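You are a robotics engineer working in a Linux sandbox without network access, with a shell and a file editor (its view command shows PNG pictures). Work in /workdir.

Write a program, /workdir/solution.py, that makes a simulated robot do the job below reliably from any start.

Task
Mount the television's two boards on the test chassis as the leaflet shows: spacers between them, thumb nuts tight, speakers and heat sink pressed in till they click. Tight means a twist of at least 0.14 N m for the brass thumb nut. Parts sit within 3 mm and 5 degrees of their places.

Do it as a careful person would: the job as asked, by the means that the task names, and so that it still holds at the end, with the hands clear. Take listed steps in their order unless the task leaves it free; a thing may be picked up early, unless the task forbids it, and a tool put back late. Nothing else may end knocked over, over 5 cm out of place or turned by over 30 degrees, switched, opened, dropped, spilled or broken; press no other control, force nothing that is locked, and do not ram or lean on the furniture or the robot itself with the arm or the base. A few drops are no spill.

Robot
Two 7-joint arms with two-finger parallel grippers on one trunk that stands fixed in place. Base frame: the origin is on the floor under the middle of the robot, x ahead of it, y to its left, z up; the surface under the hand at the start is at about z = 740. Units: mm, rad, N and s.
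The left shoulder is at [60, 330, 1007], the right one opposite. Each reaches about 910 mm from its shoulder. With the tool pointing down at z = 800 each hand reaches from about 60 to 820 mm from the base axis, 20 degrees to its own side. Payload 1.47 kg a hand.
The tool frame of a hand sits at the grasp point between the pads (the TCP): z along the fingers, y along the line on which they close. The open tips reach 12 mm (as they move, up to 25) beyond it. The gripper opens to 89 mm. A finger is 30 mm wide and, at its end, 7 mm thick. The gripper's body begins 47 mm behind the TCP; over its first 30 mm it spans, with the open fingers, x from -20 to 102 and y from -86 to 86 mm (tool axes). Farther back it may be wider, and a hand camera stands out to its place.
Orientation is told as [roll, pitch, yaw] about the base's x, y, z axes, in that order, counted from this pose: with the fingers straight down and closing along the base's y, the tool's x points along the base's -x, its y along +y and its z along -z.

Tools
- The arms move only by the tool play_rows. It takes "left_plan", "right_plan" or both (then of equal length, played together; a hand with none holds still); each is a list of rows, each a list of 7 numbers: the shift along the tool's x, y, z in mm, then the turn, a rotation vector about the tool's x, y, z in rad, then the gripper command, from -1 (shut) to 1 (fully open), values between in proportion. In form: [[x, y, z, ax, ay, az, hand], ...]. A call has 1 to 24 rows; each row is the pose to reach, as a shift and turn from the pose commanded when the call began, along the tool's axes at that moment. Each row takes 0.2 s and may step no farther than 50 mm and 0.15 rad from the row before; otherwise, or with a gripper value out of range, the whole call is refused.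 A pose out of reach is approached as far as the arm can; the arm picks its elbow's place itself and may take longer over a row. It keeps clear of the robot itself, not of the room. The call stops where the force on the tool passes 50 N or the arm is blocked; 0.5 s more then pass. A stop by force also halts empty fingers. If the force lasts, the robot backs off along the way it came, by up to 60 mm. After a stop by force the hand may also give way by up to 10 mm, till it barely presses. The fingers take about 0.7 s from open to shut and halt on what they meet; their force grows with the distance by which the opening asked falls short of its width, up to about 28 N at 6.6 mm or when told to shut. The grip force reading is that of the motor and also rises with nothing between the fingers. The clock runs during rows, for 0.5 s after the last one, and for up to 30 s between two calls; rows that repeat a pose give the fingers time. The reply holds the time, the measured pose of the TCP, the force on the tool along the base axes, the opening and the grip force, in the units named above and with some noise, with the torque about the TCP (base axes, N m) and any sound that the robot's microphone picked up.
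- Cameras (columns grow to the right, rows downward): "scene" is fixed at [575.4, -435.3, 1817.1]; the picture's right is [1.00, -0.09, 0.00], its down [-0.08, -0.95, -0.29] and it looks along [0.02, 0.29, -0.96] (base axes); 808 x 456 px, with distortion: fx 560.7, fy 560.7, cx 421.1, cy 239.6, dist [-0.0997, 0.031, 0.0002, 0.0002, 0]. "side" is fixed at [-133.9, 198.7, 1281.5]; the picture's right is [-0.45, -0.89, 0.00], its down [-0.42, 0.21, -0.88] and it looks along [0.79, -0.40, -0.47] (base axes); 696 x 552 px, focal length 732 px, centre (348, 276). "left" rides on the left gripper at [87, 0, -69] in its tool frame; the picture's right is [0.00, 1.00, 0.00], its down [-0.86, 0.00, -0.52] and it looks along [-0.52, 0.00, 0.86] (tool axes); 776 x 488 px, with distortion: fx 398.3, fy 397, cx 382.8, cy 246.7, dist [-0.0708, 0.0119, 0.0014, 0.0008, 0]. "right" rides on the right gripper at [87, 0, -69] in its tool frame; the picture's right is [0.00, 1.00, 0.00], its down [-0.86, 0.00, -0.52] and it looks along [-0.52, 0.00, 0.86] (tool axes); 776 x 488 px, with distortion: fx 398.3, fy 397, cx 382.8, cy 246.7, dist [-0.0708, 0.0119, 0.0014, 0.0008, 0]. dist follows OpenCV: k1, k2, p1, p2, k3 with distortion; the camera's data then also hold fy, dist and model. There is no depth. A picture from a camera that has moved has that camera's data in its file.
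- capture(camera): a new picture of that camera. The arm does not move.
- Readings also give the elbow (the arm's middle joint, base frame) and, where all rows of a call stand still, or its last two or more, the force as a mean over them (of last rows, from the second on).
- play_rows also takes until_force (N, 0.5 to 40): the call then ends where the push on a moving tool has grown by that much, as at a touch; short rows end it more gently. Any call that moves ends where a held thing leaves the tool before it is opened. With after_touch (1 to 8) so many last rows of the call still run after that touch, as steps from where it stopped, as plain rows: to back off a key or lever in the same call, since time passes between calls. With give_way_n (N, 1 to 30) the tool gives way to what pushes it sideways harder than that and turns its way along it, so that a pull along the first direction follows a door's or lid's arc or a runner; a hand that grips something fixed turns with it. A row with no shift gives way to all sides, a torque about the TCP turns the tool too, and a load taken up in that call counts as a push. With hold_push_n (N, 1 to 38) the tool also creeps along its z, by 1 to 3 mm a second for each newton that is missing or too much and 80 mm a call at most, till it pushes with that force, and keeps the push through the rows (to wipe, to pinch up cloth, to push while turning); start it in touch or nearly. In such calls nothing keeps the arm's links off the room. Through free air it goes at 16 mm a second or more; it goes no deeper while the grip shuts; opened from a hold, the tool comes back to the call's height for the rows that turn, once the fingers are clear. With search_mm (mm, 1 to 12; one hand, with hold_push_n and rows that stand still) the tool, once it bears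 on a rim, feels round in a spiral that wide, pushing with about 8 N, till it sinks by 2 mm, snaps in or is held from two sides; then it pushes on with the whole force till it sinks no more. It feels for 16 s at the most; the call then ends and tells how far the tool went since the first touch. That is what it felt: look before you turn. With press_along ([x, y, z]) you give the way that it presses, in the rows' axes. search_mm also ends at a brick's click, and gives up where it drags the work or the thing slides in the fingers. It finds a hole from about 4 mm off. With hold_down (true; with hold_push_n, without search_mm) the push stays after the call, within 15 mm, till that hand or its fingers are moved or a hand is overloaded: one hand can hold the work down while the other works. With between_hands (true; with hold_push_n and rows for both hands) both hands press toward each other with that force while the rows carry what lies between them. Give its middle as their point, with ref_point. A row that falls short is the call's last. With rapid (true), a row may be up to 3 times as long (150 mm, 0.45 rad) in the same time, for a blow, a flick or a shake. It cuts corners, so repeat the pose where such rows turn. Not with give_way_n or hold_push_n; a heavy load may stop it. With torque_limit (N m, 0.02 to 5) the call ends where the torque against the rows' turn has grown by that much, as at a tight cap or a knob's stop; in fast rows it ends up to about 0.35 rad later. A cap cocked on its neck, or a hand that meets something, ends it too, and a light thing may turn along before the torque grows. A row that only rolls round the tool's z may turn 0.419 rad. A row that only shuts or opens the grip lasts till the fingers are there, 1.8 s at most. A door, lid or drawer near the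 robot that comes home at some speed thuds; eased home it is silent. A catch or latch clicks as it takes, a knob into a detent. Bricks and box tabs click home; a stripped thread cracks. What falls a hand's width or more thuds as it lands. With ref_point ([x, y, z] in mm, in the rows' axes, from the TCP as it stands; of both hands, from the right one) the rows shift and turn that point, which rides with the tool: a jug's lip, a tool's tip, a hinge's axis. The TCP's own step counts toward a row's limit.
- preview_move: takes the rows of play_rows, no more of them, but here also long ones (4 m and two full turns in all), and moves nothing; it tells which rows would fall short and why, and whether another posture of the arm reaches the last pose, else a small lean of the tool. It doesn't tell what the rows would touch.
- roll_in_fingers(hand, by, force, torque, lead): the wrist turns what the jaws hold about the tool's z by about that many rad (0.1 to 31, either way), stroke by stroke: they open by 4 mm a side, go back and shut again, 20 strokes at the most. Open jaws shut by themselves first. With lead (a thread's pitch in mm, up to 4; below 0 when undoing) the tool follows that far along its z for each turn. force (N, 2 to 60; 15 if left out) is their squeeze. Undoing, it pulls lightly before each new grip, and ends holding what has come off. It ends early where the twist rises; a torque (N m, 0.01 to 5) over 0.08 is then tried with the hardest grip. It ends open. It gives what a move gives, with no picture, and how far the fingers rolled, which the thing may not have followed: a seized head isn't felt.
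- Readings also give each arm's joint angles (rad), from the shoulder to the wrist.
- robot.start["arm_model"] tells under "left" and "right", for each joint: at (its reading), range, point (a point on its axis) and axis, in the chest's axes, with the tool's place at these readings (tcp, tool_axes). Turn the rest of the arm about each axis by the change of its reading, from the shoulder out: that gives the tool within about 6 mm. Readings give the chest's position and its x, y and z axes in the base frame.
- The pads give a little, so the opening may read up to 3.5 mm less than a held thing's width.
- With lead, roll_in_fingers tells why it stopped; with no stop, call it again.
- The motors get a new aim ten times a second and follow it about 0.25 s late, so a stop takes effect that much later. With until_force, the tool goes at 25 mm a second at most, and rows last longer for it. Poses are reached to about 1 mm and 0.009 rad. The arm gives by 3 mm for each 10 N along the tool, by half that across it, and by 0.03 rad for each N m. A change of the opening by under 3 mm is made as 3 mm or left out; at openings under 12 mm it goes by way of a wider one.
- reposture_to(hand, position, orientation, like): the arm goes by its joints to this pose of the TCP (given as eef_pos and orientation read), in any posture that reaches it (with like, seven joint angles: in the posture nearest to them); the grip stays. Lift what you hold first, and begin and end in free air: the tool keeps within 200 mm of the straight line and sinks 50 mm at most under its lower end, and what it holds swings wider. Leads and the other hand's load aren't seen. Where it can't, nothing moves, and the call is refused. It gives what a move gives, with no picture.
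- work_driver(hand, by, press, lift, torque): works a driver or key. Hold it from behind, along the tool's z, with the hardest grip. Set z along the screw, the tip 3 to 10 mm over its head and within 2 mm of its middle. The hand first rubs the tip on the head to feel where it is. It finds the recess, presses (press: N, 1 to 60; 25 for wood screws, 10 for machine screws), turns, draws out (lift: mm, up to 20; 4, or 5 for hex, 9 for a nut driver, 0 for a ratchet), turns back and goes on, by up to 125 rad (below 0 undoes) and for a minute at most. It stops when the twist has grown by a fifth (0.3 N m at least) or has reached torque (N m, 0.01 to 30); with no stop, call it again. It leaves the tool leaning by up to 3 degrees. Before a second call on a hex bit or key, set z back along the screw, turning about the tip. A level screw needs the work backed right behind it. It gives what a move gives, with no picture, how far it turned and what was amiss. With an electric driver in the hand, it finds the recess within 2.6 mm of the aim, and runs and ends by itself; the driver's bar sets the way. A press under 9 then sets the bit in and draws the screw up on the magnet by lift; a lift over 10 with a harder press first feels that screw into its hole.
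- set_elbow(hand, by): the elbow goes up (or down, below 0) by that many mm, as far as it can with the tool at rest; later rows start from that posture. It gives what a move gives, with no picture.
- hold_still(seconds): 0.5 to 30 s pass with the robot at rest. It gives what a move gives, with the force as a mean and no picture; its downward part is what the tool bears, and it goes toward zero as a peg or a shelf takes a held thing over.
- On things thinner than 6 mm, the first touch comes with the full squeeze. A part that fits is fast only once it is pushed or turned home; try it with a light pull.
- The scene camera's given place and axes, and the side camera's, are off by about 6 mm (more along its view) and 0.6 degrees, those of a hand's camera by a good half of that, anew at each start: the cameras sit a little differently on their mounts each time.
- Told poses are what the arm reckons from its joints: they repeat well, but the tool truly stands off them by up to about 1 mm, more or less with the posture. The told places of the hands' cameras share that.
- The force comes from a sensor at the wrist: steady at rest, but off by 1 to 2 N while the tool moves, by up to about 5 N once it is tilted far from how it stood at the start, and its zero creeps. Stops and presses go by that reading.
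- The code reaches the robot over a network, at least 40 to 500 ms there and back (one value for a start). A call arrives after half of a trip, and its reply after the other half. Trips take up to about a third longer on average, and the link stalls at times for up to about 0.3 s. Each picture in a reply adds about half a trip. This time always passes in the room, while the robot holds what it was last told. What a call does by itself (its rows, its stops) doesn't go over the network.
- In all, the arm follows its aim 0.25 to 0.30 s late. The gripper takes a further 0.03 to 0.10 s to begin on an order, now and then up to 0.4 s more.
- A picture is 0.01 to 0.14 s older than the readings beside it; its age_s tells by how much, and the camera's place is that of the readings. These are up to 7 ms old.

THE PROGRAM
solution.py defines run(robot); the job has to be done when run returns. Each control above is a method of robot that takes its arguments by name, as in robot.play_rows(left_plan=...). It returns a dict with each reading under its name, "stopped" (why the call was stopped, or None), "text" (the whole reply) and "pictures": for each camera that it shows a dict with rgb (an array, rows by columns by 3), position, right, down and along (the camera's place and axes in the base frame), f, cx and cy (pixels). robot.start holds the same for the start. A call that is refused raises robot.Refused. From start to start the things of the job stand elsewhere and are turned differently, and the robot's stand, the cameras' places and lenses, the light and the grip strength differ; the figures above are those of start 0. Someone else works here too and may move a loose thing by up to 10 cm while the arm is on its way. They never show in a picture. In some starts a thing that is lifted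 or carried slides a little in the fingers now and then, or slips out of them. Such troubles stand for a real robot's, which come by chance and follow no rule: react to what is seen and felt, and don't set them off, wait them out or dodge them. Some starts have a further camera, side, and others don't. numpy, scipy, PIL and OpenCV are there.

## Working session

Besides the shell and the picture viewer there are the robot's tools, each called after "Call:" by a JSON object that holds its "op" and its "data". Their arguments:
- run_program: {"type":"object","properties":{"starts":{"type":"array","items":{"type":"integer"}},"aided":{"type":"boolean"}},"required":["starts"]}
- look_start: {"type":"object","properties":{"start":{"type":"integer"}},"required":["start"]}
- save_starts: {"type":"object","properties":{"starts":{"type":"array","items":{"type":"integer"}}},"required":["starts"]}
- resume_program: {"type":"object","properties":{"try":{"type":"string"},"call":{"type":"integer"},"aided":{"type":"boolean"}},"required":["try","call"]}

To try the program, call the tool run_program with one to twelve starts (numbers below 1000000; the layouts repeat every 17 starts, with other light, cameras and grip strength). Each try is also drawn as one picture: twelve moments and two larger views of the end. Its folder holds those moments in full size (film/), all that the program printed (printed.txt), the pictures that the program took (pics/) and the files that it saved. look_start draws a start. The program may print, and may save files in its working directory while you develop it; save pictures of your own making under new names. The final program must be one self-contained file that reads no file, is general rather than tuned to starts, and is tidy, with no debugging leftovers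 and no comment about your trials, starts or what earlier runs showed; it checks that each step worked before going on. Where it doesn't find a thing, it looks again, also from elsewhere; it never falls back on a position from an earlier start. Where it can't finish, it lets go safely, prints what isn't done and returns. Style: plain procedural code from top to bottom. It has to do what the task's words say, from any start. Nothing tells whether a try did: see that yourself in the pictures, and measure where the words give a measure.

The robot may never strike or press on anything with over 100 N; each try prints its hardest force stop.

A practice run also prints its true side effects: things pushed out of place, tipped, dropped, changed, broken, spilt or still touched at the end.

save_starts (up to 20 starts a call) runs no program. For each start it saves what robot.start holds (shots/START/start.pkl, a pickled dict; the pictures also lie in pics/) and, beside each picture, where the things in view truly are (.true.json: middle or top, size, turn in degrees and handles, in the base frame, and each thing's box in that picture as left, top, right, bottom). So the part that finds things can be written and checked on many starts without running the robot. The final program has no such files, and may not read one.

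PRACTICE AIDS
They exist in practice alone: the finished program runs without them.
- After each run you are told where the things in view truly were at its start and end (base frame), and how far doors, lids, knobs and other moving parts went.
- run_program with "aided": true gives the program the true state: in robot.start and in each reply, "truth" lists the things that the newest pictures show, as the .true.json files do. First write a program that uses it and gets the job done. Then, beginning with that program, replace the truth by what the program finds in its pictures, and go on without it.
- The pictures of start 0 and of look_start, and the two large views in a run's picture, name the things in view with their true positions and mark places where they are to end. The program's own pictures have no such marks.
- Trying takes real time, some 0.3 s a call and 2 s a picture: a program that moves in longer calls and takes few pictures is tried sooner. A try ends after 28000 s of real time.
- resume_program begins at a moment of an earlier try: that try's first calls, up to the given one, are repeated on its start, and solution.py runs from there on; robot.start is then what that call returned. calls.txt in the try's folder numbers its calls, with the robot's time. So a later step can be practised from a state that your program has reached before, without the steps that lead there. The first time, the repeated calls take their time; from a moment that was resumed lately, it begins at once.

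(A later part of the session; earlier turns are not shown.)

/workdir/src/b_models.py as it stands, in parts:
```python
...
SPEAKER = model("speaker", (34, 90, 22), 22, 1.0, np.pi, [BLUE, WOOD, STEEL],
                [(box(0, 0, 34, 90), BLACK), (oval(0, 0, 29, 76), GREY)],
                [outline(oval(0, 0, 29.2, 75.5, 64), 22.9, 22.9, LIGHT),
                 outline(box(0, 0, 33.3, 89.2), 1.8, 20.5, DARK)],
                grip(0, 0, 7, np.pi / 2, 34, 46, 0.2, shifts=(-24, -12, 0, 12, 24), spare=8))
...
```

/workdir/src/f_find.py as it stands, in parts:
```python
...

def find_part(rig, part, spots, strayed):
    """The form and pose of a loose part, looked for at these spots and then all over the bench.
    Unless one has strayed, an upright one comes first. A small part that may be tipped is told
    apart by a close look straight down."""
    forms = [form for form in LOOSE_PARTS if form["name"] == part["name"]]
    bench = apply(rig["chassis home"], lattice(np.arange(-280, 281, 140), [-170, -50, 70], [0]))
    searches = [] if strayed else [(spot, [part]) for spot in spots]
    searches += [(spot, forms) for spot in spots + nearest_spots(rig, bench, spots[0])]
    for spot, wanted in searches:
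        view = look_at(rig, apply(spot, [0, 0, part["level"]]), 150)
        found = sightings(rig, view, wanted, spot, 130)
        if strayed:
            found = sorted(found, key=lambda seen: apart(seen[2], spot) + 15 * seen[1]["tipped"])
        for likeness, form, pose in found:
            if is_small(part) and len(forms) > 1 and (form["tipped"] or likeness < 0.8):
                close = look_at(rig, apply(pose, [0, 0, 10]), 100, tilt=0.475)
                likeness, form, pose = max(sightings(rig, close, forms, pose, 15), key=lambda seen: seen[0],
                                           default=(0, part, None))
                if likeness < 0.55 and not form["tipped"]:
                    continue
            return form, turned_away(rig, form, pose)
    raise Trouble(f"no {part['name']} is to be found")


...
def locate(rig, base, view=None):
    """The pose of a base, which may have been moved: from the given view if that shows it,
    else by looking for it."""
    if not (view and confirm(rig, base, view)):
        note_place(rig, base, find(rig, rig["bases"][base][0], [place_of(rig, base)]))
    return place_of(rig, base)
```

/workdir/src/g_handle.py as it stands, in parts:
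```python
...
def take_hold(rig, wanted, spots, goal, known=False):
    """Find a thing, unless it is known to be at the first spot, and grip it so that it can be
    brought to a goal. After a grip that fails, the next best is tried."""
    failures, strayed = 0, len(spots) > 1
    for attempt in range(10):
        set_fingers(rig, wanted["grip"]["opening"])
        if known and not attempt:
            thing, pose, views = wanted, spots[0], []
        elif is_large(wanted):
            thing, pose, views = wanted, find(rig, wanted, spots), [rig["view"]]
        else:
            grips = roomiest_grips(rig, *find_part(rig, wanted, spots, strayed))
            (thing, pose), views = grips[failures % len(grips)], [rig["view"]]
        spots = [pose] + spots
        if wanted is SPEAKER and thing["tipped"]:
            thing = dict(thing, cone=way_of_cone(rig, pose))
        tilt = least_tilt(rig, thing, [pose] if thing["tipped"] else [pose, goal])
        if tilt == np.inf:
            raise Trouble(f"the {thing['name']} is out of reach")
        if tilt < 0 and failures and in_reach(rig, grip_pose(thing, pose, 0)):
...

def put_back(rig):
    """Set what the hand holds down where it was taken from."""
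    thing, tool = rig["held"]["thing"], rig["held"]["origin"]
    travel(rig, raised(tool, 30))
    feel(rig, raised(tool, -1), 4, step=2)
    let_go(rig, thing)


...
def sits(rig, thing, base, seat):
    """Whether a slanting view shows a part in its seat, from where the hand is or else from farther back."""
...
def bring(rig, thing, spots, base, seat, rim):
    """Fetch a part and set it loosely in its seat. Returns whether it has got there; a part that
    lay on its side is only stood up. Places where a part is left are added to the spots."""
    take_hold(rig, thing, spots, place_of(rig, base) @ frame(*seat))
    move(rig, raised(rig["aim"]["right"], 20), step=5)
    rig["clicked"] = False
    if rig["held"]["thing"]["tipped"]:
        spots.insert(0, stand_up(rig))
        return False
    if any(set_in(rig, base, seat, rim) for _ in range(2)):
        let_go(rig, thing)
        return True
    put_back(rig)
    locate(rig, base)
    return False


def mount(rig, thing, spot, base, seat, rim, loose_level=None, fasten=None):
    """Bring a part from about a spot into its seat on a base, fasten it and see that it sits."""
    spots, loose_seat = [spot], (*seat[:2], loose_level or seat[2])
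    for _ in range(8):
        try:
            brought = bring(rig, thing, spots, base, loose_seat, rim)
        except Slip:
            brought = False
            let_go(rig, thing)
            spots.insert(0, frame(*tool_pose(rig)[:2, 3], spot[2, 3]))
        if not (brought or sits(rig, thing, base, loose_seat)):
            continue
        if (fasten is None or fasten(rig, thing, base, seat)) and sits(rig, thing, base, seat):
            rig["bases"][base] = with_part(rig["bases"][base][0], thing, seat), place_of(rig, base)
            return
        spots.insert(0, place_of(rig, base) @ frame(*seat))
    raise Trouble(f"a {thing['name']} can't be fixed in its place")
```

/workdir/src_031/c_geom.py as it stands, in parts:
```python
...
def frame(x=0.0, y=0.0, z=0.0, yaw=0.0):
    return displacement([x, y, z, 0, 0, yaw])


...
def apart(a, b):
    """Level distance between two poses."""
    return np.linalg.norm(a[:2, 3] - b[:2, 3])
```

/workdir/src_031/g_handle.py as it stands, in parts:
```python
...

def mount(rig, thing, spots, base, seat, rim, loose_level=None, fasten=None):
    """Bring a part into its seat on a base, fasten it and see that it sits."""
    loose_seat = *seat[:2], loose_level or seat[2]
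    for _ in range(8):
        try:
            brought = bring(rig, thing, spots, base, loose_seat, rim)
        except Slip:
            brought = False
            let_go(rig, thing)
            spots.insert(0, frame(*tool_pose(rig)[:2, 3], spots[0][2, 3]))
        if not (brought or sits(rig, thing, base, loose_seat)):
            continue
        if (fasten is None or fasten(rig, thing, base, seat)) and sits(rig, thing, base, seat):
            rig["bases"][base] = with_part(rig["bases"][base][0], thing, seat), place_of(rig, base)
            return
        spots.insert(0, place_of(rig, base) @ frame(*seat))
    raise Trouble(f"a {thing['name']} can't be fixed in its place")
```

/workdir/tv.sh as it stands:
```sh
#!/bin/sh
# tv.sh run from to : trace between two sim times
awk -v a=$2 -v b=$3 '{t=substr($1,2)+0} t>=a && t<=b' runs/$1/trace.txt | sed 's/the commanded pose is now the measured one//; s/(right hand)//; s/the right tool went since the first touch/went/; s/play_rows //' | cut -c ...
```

```bash
cd /workdir && ./tv.sh 032_start69 80 86 190 | head -50; grep -A0 "until_force': 3" runs/032_start{57,66,51,77}/trace.txt | tail -n 40 | grep TOUCH | cut -c1-170 | tail -12; ./tv.sh 032_start69 360 420 190 | grep "find_part.*->\|stand\|cone"
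```

```text
[82.3 172] INJECT roll
[82.3 172] mount  speaker+0 <483.7 159.5 748.5 -47.4d> chassis [-122 0 9] 15 10 press_in ...
[82.3 172] take_hold  speaker+0 [<558.2 93.7 748.0 0.0d> <483.7 159.5 748.5 -47.4d>] <582.0 83.5 750.5 -39.7d> ...
[83.5 173] find_part  speaker+0 [<558.2 93.7 748.0 0.0d> <483.7 159.5 748.5 -47.4d>] True ...
[84.8 194]   match_drawing view8 speaker+0 <558.2 93.7 748.0 0.0d> 130 -> [[0.74262506 <517.2 141.7 748.0 -47.0d>] [0.41044477 <627.2 141.7 748.0 -47.0d>] [0.37128037 <582.2 -26.3 748.0 50.9
[84.8 195]     fit [view8] share 1.00 n 124/124 [0.1 0.3 0. ] [ 0.   0.  -8.2]
[84.8 195]   measure view8 speaker+0 <517.3 141.6 748.5 -47.0d> -> <517.0 142.3 748.5 -47.4d>
[84.8 195]     fit [view8] share 0.77 n 49/124 [-0.2 -0.1  0. ] [ 0.   0.  10.7]
[84.8 195]   measure view8 speaker+0 <626.8 141.4 749.5 -47.0d> -> <630.8 146.3 749.5 -43.5d>
[84.8 196]     fit [view8] share 0.22 n 25/124 [-0.4 -3.1  0. ] [ 0.   0.  -9.3]
[84.8 196]   measure view8 speaker+0 <582.5 -30.5 740.5 50.9d> -> None
[84.8 199]   measure_freely [view8] speaker+0 <582.5 -30.5 740.5 50.9d> -> None
[84.8 199]     fit [view8] share 0.25 n 31/124 [0.  0.7 0. ] [ 0.   0.  22.5]
[84.8 199]   measure view8 speaker+0 <508.3 204.5 748.5 43.0d> -> None
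[84.8 203]   measure_freely [view8] speaker+0 <508.3 204.5 748.5 43.0d> -> None
[84.8 204]     fit [view8] share 0.39 n 37/124 [-0.7 -1.4  0. ] [ 0.   0.  26.9]
[84.8 204]   measure view8 speaker+0 <479.3 72.7 748.5 -43.0d> -> None
[84.8 208]   measure_freely [view8] speaker+0 <479.3 72.7 748.5 -43.0d> -> None
[84.8 208]     fit [view8] share 0.29 n 36/124 [-0.5 -0.2  0. ] [  0.    0.  -11.3]
[84.8 208]   measure view8 speaker+0 <579.1 81.8 749.5 -31.3d> -> None
[84.8 211]   measure_freely [view8] speaker+0 <579.1 81.8 749.5 -31.3d> -> None
[84.8 215]   match_drawing view8 speaker~+0 <558.2 93.7 748.0 0.0d> 130 -> [[0.47565216 <526.2 128.7 748.0 -50.0d>] [0.45001337 <559.2 6.7 748.0 50.0d>]]
[84.8 215]     fit [view8] share 0.44 n 24/54 [-0.2 -0.5  0. ] [0. 0. 6.]
[84.8 215]   measure view8 speaker~+0 <526.3 128.6 748.5 -50.0d> -> None
[84.8 217]   measure_freely [view8] speaker~+0 <526.3 128.6 748.5 -50.0d> -> None
[84.8 218]     fit [view8] share 0.50 n 23/54 [-3.8  0.4  0. ] [  0.    0.  -92.7]
[84.8 218]   measure view8 speaker~+0 <559.2 7.3 749.5 50.0d> -> None
[84.8 219]   measure_freely [view8] speaker~+0 <559.2 7.3 749.5 50.0d> -> None
[84.8 219]   find_part  speaker+0 [<558.2 93.7 748.0 0.0d> <483.7 159.5 748.5 -47.4d>] True -> [speaker+0 <517.0 142.3 748.5 -47.4d>]
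[84.8 226]   match_drawing view8 speaker+0 <517.0 142.3 748.5 -47.4d> 95.00 -> [[0.75030965 <517.7 141.5 748.5 -47.4d>] [0.37415898 <509.0 204.2 748.5 -137.4d>] [0.36244214 <479.4 73.8 748.5
[84.8 226]   match_drawing view8 spacer <517.0 142.3 748.5 -47.4d> 63.00 -> [[0.42993486 <570.0 147.4 748.5 -47.4d>] [0.39825082 <517.5 146.1 748.5 -47.4d>] [0.3130337 <521.0 101.7 748.5 -47
[84.8 226]   match_drawing view8 thumb nut <517.0 142.3 748.5 -47.4d> 60.00 -> [[0.41134226 <567.7 125.5 748.5 -47.4d>] [0.33783767 <531.5 93.0 748.5 -47.4d>] [0.33392656 <548.6 107.9 748.5 
[84.8 235]   match_drawing view8 heat sink <517.0 142.3 748.5 -47.4d> 64.00 -> [[0.378847 <550.2 105.5 748.5 -39.6d>] [0.34105575 <533.1 87.8 748.5 -133.5d>]]
[84.8 238]   match_drawing view8 speaker~+0 <517.0 142.3 748.5 -47.4d> 95.00 -> [[0.46504343 <526.4 129.1 748.5 -47.4d>]]
[84.8 240]   match_drawing view8 spacer~ <517.0 142.3 748.5 -47.4d> 63.00 -> [[0.695619 <556.9 114.6 748.5 -47.4d>] [0.65838027 <563.8 121.9 748.5 -47.4d>] [0.63314044 <564.4 146.9 748.5 -47
[84.8 244]   match_drawing view8 thumb nut~ <517.0 142.3 748.5 -47.4d> 60.00 -> [[0.45843259 <496.7 108.2 748.5 22.6d>] [0.45561358 <552.1 158.2 748.5 52.6d>]]
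[84.8 244]   roomiest_grips  speaker+0 <517.0 142.3 748.5 -47.4d> -> [[speaker+-24 <517.0 142.3 748.5 -47.4d>] [speaker+0 <517.0 142.3 748.5 -47.4d>] [speaker+-12 <517.0 142.3 748.5 -47.4d>]
runs/032_start57/trace.txt:[324.8 682]       cmd play_rows {'until_force': 3} [577.3, 121.5, 791.0] [0.1, -0.1, 0.9] 24.8 ['stopped in row 5 (right hand): TOUCH']
runs/032_start66/trace.txt:[120.1 294]       cmd play_rows {'until_force': 3} [613.1, -55.0, 784.4] [-0.3, -0.3, 0.6] 33.9 ['stopped in row 7 (right hand): TOUCH']
runs/032_start66/trace.txt:[181.2 413]       cmd play_rows {'until_force': 3} [769.9, -242.6, 783.7] [-0.3, -0.1, 0.5] 33.9 ['stopped in row 6 (right hand): TOUCH']
runs/032_start66/trace.txt:[217.1 468]       cmd play_rows {'until_force': 3} [578.6, 35.9, 790.4] [0.1, -0.2, 1.8] 20.9 ['stopped in row 3 (right hand): TOUCH']
runs/032_start66/trace.txt:[249.7 510]       cmd play_rows {'until_force': 3} [581.7, 37.8, 791.0] [-0.6, -0.6, 0.5] 24.9 ['stopped in row 5 (right hand): TOUCH']
runs/032_start51/trace.txt:[132.3 308]       cmd play_rows {'until_force': 3} [596.4, -59.6, 784.6] [1.0, -0.1, 0.6] 33.8 ['stopped in row 5 (right hand): TOUCH']
runs/032_start51/trace.txt:[192.2 404]       cmd play_rows {'until_force': 3} [769.0, -231.7, 789.4] [-0.3, 0.0, 0.5] 33.8 ['stopped in row 7 (right hand): TOUCH']
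runs/032_start51/trace.txt:[240.5 486]       cmd play_rows {'until_force': 3} [567.8, 26.0, 786.7] [0.4, 0.0, 1.3] 21.3 ['stopped in row 6 (right hand): TOUCH']
runs/032_start51/trace.txt:[266.7 515]       cmd play_rows {'until_force': 3} [570.0, 30.0, 782.8] [0.3, -0.1, 1.2] 25.1 ['stopped in row 13 (right hand): TOUCH']
runs/032_start77/trace.txt:[127.0 286]       cmd play_rows {'until_force': 3} [602.3, 111.6, 785.9] [0.1, 0.3, 0.5] 33.9 ['stopped in row 7 (right hand): TOUCH']
runs/032_start77/trace.txt:[194.3 400]       cmd play_rows {'until_force': 3} [760.4, -75.2, 789.7] [0.2, 0.4, -0.1] 33.9 ['stopped in row 9 (right hand): TOUCH']
runs/032_start77/trace.txt:[266.8 507]       cmd play_rows {'until_force': 3} [532.7, 148.0, 783.1] [-0.2, -0.2, 0.0] 24.6 ['stopped in row 10 (right hand): TOUCH']
```

```bash
cd /workdir && python3 - <<'E'
import shutil
shutil.copy('src_031/h_job.py','src/h_job.py')
def sub(f,a,b,n=1):
    s=open(f).read(); assert s.count(a)>=1,(f,a); s=s.replace(a,b) if n==0 else s.replace(a,b,n); open(f,'w').write(s)
g='src/g_handle.py'
sub(g,'''def mount(rig, thing, spot, base, seat, rim, loose_level=None, fasten=None):
    """Bring a part from about a spot into its seat on a base, fasten it and see that it sits."""
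    spots, loose_seat = [spot], (*seat[:2], loose_level or seat[2])
''','''def mount(rig, thing, spots, base, seat, rim, loose_level=None, fasten=None):
    """Bring a part into its seat on a base, fasten it and see that it sits."""
    loose_seat = *seat[:2], loose_level or seat[2]
''')
sub(g,'spot[2, 3]))','spots[0][2, 3]))')
sub(g,'''    failures, strayed = 0, len(spots) > 1
''','''    failures, in_the_way = 0, wanted is SPEAKER and len(spots) > 1
''')
sub(g,'spots, strayed))','spots, in_the_way))')
f='src/f_find.py'
sub(f,'spots, strayed):','spots, nearest_first):')
sub(f,'''    Unless one has strayed, an upright one comes first. A small part that may be tipped is told
    apart by a close look straight down."""''','''    Upright ones come first, or else the nearest. A small part that may be tipped is told apart
    by a close look straight down."""''')
sub(f,'[] if strayed else','[] if nearest_first else')
sub(f,'if strayed:','if nearest_first:')
E
python3 dev_geo.py 032_start69 8 9 10 11
```

```text
(no output)
```

View /workdir/v/a.png

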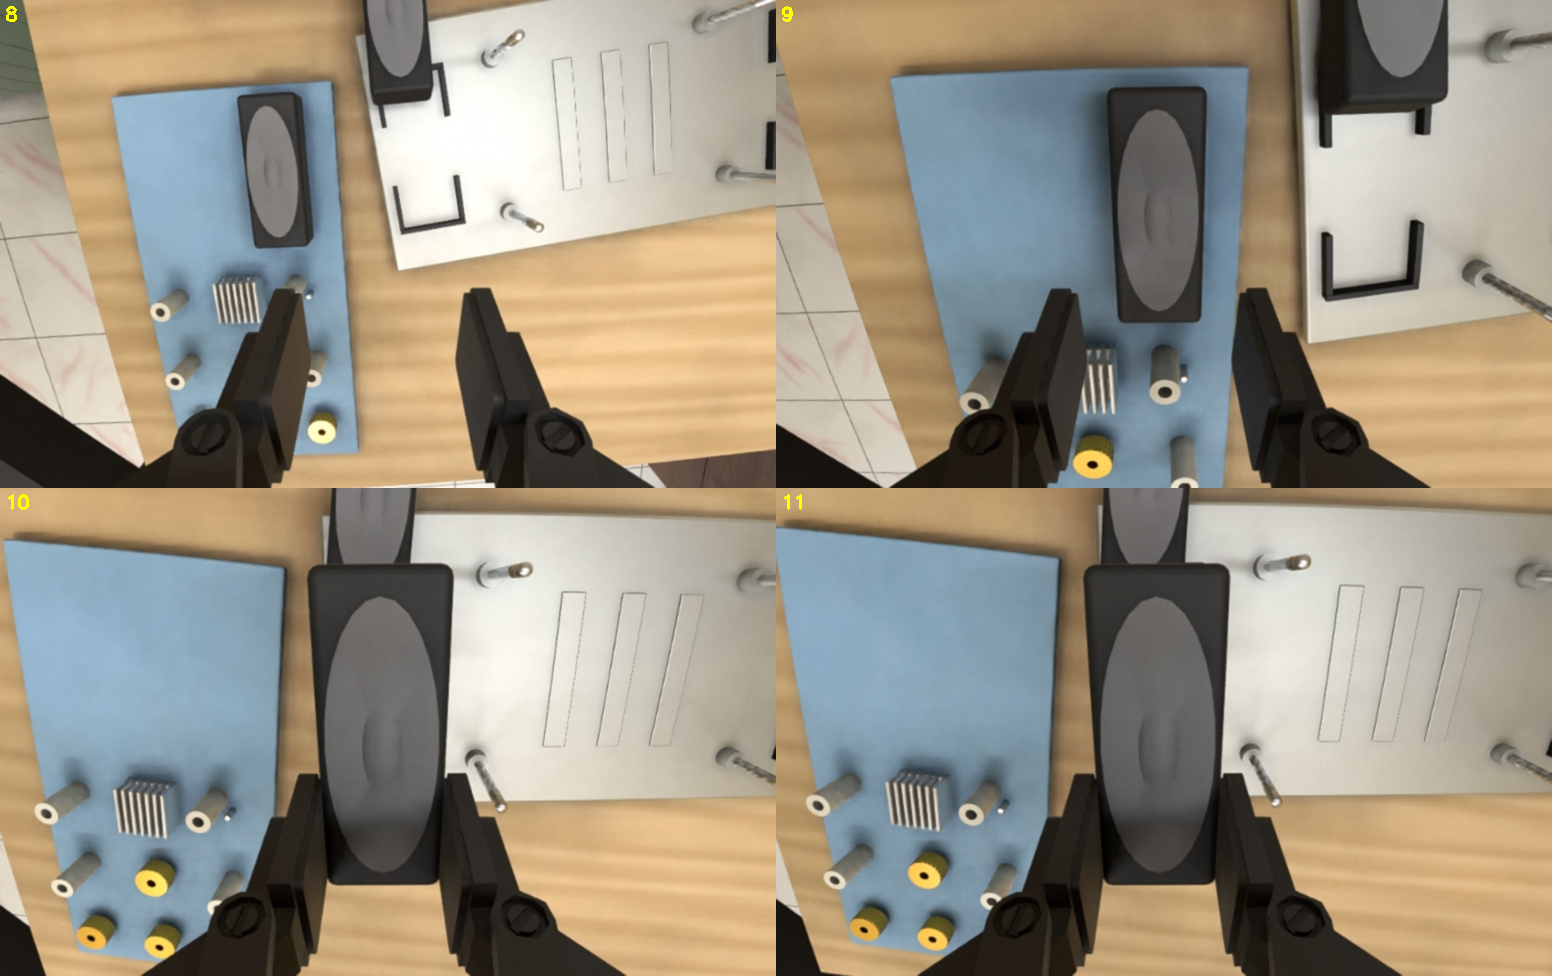

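```bash
cd /workdir && python3 - <<'E'
def sub(f,a,b,n=1):
    s=open(f).read(); assert s.count(a)>=1,(f,a); s=s.replace(a,b) if n==0 else s.replace(a,b,n); open(f,'w').write(s)
g='src/g_handle.py'
sub(g,'''    failures, in_the_way = 0, wanted is SPEAKER and len(spots) > 1
''','''    failures, to_clear = 0, goal if wanted is SPEAKER and len(spots) > 1 else None
''')
sub(g,'spots, in_the_way))','spots, to_clear))')
sub(g,'''    put_back(rig)
    locate(rig, base)
''','''    put_back(rig)
    spots.insert(0, locate(rig, base) @ frame(*seat))
''')
sub(g,'''    lay on its side is only stood up. Places where a part is left are added to the spots."""''','''    lay on its side is only stood up. Places where a part may have been left are added to the spots."""''')
f='src/f_find.py'
sub(f,'spots, nearest_first):','spots, to_clear):')
sub(f,'''    Upright ones come first, or else the nearest. A small part that may be tipped is told apart
    by a close look straight down."""''','''    Upright ones come first, or if a place is to be cleared, those nearest to it. A small part
    that may be tipped is told apart by a close look straight down."""''')
sub(f,'[] if nearest_first else [(spot, [part]) for spot in spots]','[(spot, [part]) for spot in spots if to_clear is None]')
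sub(f,'if nearest_first:','if to_clear is not None:')
sub(f,'apart(seen[2], spot) + 15','apart(seen[2], to_clear) + 15')
E
cat dev_ev.py; ./build.sh dev_log.py
```

```text
import re,sys,glob
for d in sorted(glob.glob(f'runs/{sys.argv[1]}*')):
    T=open(d+'/trace.txt').read().split('\n'); out=[]; cur=''; n={}; search=0; miss=0
    for l in T:
        m=re.match(r'\[([\d.]+) \d+\]\s+(.*)',l)
        if not m: continue
        t,x=round(float(m[1])),m[2]
        if re.match(r'(mount|slide)  .*\.\.\.$',x): cur=x.split()[1][:7]; n={}
        for k in ('take_hold','set_in','find'):
            if x.startswith(k) and x.endswith('...'):
                n[k]=n.get(k,0)+1
                if n[k]>1 and not (k=='find' and x.split()[1] in ('supply','parts')): out.append(f'{t}:{cur}:{k}#{n[k]}')
        if 'left the tool' in x: out.append(f'{t}:{cur}:SLIP')
        if x.startswith('measure') and x.endswith('None'): out.append(f'{t}:None({x.split()[1]} {x.split()[2][:5]})')
        if x.startswith('measure_freely'): out.append(f'{t}:freely')
        if x.startswith('put_back') and x.endswith('...'): out.append(f'{t}:{cur}:PUTBACK')
        if x.startswith('sits') and x.endswith('False'): out.append(f'{t}:{cur}:NOTSITS')
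        if 'search_mm' in x: search+=1; out+= [f'{t}:{cur}:search({x.split("stopped in row 3 : ")[-1][:25]})'] if 'it sank' not in x else []
        if x.startswith('miss'): miss+=1
        if "'until_force': 6" in x and 'TOUCH' in x: out.append(f'{t}:{cur}:touch')
        if 'heard' in x and 'snap' not in x: out.append(f'{t}:{x[x.index("heard"):][:30]}')
        if x.startswith('inhand'):
            v=[float(a) for a in re.findall(r'-?\d+\.?\d*',x[x.index('['):])]
            if max(map(abs,v[:3]))>2.2 or max(map(abs,v[3:]))>25: out.append(f'{t}:{cur}:inhand{v}')
    print(d[5:],f'search {search} miss {miss}',' '.join(out[:28]))
built
```

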